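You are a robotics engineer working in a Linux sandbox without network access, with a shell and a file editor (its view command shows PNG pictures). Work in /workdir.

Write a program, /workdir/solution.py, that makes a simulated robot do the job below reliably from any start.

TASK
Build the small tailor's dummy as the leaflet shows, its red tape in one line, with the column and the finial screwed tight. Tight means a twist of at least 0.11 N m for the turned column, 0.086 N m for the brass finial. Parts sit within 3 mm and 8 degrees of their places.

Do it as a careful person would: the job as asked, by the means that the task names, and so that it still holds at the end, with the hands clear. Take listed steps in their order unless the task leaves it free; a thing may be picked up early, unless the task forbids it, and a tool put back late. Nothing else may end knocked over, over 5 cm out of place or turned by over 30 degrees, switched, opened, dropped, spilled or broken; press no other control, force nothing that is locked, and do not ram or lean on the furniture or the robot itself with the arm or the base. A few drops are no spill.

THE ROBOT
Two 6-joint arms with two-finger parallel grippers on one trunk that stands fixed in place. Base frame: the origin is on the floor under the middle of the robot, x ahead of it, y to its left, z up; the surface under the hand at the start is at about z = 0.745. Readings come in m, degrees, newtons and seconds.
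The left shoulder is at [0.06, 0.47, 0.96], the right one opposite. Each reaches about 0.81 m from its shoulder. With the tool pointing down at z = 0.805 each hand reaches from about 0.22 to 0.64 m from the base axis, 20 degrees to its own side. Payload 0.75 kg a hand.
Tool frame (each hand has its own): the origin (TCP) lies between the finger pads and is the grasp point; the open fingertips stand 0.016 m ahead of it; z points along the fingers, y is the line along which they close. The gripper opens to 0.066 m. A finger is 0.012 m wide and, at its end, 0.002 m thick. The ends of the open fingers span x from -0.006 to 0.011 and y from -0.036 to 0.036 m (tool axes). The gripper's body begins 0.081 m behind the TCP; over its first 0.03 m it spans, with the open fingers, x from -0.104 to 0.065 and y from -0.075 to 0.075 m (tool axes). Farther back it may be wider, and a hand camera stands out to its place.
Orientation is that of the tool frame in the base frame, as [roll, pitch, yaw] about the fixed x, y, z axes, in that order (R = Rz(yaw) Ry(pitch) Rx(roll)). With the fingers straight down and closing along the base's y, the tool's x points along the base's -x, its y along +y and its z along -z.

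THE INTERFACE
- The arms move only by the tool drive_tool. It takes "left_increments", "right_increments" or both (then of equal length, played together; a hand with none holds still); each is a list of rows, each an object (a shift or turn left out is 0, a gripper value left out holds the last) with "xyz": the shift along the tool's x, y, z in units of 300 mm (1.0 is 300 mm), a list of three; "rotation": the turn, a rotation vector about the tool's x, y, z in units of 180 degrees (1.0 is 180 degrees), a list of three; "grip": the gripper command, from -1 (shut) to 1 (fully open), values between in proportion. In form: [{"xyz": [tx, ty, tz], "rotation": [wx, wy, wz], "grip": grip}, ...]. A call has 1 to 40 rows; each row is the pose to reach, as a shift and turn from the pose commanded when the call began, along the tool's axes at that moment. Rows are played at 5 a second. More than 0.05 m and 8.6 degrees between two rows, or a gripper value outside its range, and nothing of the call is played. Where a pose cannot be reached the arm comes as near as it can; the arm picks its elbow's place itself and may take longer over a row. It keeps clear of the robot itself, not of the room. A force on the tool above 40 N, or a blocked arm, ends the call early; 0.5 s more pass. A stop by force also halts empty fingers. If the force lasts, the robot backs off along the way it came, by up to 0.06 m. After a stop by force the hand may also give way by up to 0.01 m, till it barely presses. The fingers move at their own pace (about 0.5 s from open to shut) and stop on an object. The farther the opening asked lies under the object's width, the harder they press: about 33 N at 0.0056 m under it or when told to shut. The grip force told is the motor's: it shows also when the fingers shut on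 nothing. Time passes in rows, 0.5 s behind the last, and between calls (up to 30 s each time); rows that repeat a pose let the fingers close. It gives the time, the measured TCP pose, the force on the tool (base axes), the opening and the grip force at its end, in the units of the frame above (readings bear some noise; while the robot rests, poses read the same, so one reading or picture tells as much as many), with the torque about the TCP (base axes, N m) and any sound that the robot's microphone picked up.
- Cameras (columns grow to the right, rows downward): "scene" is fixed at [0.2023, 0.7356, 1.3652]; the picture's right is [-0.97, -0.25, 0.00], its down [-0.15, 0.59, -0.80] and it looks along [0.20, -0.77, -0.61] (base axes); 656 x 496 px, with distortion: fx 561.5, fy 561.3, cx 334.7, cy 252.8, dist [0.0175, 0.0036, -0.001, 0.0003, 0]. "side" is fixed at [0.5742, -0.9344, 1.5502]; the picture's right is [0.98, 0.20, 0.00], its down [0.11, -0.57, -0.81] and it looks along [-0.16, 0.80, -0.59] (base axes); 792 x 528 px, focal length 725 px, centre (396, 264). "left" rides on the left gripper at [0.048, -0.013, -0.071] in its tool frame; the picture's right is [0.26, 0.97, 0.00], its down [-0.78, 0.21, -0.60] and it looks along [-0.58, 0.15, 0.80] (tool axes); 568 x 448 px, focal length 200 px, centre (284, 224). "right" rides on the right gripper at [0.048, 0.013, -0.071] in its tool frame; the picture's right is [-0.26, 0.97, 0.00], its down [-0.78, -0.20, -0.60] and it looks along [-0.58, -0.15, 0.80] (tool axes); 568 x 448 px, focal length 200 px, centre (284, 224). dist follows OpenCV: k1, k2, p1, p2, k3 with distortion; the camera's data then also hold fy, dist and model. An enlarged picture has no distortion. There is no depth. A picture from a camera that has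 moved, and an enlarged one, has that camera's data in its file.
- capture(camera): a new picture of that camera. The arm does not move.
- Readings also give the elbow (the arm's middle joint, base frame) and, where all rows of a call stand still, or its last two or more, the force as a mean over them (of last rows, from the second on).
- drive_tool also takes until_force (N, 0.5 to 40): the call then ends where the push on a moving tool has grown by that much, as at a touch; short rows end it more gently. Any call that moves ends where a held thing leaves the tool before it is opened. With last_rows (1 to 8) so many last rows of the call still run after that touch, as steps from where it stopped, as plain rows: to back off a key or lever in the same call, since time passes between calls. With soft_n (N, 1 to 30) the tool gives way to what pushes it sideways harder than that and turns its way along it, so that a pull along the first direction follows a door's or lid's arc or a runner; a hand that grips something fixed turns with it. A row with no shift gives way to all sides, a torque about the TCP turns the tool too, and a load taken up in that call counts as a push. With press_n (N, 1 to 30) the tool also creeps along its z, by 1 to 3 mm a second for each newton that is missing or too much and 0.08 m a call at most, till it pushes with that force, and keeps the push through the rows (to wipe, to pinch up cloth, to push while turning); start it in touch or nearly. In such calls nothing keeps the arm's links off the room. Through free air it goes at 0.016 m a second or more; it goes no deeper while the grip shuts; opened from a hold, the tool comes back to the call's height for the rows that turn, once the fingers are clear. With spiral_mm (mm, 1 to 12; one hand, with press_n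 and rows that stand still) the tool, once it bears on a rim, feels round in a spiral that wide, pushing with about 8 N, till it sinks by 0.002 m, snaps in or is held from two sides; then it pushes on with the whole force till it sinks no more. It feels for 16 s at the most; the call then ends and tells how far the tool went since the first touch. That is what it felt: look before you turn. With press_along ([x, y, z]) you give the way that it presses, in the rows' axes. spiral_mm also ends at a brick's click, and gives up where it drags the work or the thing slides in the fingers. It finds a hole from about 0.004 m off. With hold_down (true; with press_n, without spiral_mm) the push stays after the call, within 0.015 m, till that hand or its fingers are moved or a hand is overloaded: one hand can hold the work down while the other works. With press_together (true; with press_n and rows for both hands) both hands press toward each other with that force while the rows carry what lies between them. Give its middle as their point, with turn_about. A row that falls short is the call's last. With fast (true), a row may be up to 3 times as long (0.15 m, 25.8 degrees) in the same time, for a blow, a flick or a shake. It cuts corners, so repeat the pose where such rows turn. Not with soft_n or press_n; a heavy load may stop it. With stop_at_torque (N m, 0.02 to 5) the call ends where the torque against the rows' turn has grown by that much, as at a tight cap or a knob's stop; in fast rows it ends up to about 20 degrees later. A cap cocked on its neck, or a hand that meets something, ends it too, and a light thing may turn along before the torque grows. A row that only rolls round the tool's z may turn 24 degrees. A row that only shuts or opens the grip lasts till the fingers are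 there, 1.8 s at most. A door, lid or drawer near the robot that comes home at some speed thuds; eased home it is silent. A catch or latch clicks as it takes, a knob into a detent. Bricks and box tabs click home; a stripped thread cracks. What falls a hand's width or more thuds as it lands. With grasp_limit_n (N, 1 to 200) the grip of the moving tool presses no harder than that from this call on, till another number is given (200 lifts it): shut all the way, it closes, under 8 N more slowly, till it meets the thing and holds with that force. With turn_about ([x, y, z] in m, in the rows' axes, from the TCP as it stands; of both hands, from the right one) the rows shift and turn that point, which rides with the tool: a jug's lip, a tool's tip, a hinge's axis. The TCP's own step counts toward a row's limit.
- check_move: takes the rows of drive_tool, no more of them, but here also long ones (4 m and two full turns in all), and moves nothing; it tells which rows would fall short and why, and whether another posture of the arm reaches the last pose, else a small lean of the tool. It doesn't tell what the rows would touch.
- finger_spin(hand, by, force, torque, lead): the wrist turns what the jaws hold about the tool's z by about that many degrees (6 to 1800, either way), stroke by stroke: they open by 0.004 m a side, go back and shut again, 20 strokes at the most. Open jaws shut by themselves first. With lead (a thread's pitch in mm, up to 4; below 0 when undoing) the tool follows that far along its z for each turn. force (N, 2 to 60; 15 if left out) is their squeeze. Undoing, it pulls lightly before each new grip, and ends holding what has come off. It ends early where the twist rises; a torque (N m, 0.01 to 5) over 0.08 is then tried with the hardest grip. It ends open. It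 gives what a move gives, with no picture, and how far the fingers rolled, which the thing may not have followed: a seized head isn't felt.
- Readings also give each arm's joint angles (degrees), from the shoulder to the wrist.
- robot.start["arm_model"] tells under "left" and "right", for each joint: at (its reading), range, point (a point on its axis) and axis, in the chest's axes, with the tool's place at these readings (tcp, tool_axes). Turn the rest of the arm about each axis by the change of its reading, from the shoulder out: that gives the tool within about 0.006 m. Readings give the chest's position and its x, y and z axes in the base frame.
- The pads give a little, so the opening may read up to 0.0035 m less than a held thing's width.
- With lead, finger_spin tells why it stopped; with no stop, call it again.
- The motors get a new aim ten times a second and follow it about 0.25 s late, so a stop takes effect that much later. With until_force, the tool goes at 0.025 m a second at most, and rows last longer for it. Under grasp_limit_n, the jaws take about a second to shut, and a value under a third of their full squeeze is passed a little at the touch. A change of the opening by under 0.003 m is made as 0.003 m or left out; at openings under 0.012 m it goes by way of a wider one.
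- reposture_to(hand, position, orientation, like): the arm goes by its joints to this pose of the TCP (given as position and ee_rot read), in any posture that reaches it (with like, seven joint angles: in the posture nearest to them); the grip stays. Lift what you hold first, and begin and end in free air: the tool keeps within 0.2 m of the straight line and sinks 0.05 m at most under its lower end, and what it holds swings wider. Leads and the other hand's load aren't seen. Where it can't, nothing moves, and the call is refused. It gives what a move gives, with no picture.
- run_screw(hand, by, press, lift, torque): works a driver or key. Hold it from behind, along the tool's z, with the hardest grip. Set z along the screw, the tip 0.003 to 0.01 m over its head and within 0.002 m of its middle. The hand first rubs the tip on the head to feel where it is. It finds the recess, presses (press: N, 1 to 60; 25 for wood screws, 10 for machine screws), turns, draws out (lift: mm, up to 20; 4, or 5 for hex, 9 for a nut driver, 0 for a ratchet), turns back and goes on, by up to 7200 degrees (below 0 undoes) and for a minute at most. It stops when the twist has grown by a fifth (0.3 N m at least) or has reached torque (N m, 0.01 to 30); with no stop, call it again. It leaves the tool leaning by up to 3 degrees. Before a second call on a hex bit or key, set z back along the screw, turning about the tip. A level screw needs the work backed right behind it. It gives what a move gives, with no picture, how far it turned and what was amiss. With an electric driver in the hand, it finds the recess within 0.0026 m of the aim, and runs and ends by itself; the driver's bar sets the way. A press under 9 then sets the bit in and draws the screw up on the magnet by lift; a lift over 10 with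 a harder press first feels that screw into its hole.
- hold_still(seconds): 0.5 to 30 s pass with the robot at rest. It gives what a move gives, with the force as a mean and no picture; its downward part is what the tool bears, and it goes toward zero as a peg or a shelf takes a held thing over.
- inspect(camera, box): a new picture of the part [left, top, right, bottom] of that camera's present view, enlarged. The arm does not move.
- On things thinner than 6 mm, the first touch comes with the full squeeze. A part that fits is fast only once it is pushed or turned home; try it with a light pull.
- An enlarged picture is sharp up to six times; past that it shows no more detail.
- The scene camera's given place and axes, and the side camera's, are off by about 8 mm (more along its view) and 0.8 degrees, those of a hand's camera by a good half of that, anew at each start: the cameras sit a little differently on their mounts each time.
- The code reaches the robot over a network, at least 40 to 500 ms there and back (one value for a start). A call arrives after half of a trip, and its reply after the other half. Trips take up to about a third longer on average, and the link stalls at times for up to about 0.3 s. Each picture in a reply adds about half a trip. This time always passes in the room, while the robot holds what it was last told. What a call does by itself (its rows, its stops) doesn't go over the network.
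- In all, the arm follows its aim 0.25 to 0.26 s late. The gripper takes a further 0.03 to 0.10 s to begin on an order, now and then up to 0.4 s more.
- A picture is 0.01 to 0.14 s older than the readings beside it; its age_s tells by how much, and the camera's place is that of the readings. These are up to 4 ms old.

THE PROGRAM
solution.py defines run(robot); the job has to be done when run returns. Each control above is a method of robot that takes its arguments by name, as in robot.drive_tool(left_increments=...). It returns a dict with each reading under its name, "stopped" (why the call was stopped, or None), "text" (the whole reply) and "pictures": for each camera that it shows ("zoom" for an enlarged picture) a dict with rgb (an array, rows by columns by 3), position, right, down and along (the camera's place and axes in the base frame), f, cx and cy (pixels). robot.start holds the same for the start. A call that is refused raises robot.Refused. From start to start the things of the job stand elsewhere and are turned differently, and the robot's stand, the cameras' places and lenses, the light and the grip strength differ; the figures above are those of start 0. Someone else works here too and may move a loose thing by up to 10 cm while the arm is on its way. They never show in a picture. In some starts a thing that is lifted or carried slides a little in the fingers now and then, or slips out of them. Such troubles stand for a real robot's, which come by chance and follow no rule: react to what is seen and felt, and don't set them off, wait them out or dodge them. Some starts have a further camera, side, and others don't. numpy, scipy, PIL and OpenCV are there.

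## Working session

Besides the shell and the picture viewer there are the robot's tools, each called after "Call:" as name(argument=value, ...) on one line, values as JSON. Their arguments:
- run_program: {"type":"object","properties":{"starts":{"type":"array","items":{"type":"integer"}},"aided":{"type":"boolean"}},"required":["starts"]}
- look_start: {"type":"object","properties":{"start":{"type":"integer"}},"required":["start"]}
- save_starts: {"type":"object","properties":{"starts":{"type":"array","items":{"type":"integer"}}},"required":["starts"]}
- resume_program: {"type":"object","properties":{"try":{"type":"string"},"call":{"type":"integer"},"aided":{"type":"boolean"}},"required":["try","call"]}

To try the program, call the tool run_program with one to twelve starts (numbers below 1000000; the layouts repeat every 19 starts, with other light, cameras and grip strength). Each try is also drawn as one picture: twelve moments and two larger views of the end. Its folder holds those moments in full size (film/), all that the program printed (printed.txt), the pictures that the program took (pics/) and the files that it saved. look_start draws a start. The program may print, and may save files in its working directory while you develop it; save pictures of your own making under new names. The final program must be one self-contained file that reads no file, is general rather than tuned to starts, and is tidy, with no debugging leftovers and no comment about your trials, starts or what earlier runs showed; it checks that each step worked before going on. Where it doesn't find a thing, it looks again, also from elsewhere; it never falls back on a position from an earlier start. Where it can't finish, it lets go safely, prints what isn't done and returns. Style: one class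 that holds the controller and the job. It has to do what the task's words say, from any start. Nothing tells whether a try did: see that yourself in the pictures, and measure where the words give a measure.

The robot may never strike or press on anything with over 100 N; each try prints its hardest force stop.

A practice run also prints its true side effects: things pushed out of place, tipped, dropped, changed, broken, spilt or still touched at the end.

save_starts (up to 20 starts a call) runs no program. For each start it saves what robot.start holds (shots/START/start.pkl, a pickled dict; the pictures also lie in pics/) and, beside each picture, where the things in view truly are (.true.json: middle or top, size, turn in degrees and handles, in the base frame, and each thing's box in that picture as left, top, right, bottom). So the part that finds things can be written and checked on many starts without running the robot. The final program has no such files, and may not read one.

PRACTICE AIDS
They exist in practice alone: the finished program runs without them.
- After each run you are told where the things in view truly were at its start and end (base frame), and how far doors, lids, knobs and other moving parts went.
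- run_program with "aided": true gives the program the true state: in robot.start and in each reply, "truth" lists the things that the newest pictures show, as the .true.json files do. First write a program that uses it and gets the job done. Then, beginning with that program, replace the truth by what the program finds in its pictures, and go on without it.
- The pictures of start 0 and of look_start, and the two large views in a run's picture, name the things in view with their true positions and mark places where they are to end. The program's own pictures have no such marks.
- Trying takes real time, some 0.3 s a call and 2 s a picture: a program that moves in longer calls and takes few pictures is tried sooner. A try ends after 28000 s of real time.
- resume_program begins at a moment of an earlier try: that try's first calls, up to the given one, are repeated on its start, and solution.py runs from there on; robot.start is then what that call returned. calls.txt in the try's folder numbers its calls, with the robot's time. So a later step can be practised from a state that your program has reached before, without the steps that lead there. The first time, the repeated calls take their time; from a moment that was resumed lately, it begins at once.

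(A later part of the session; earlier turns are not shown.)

View /workdir/v/ends_059.png

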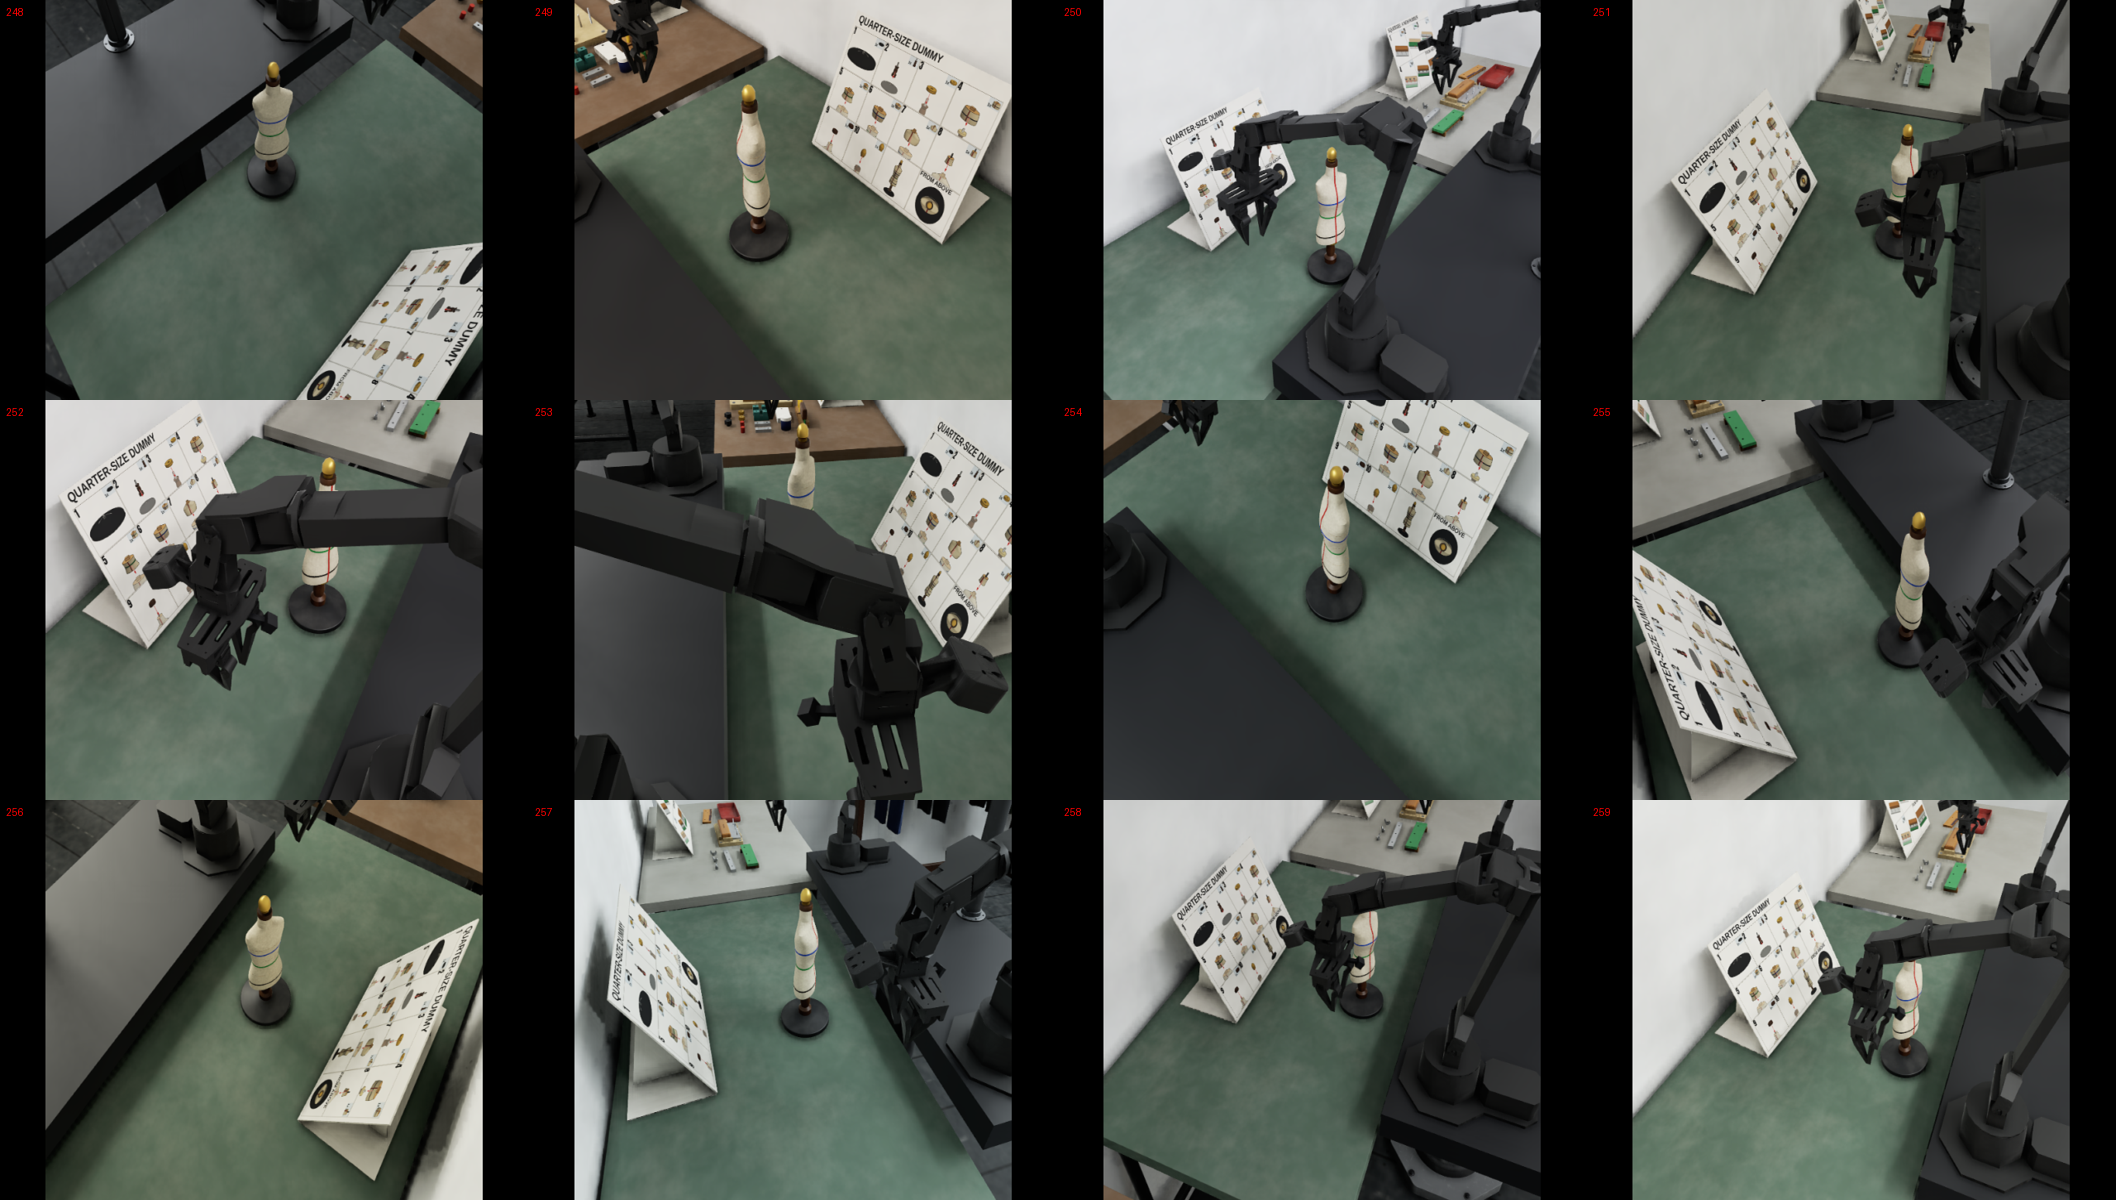

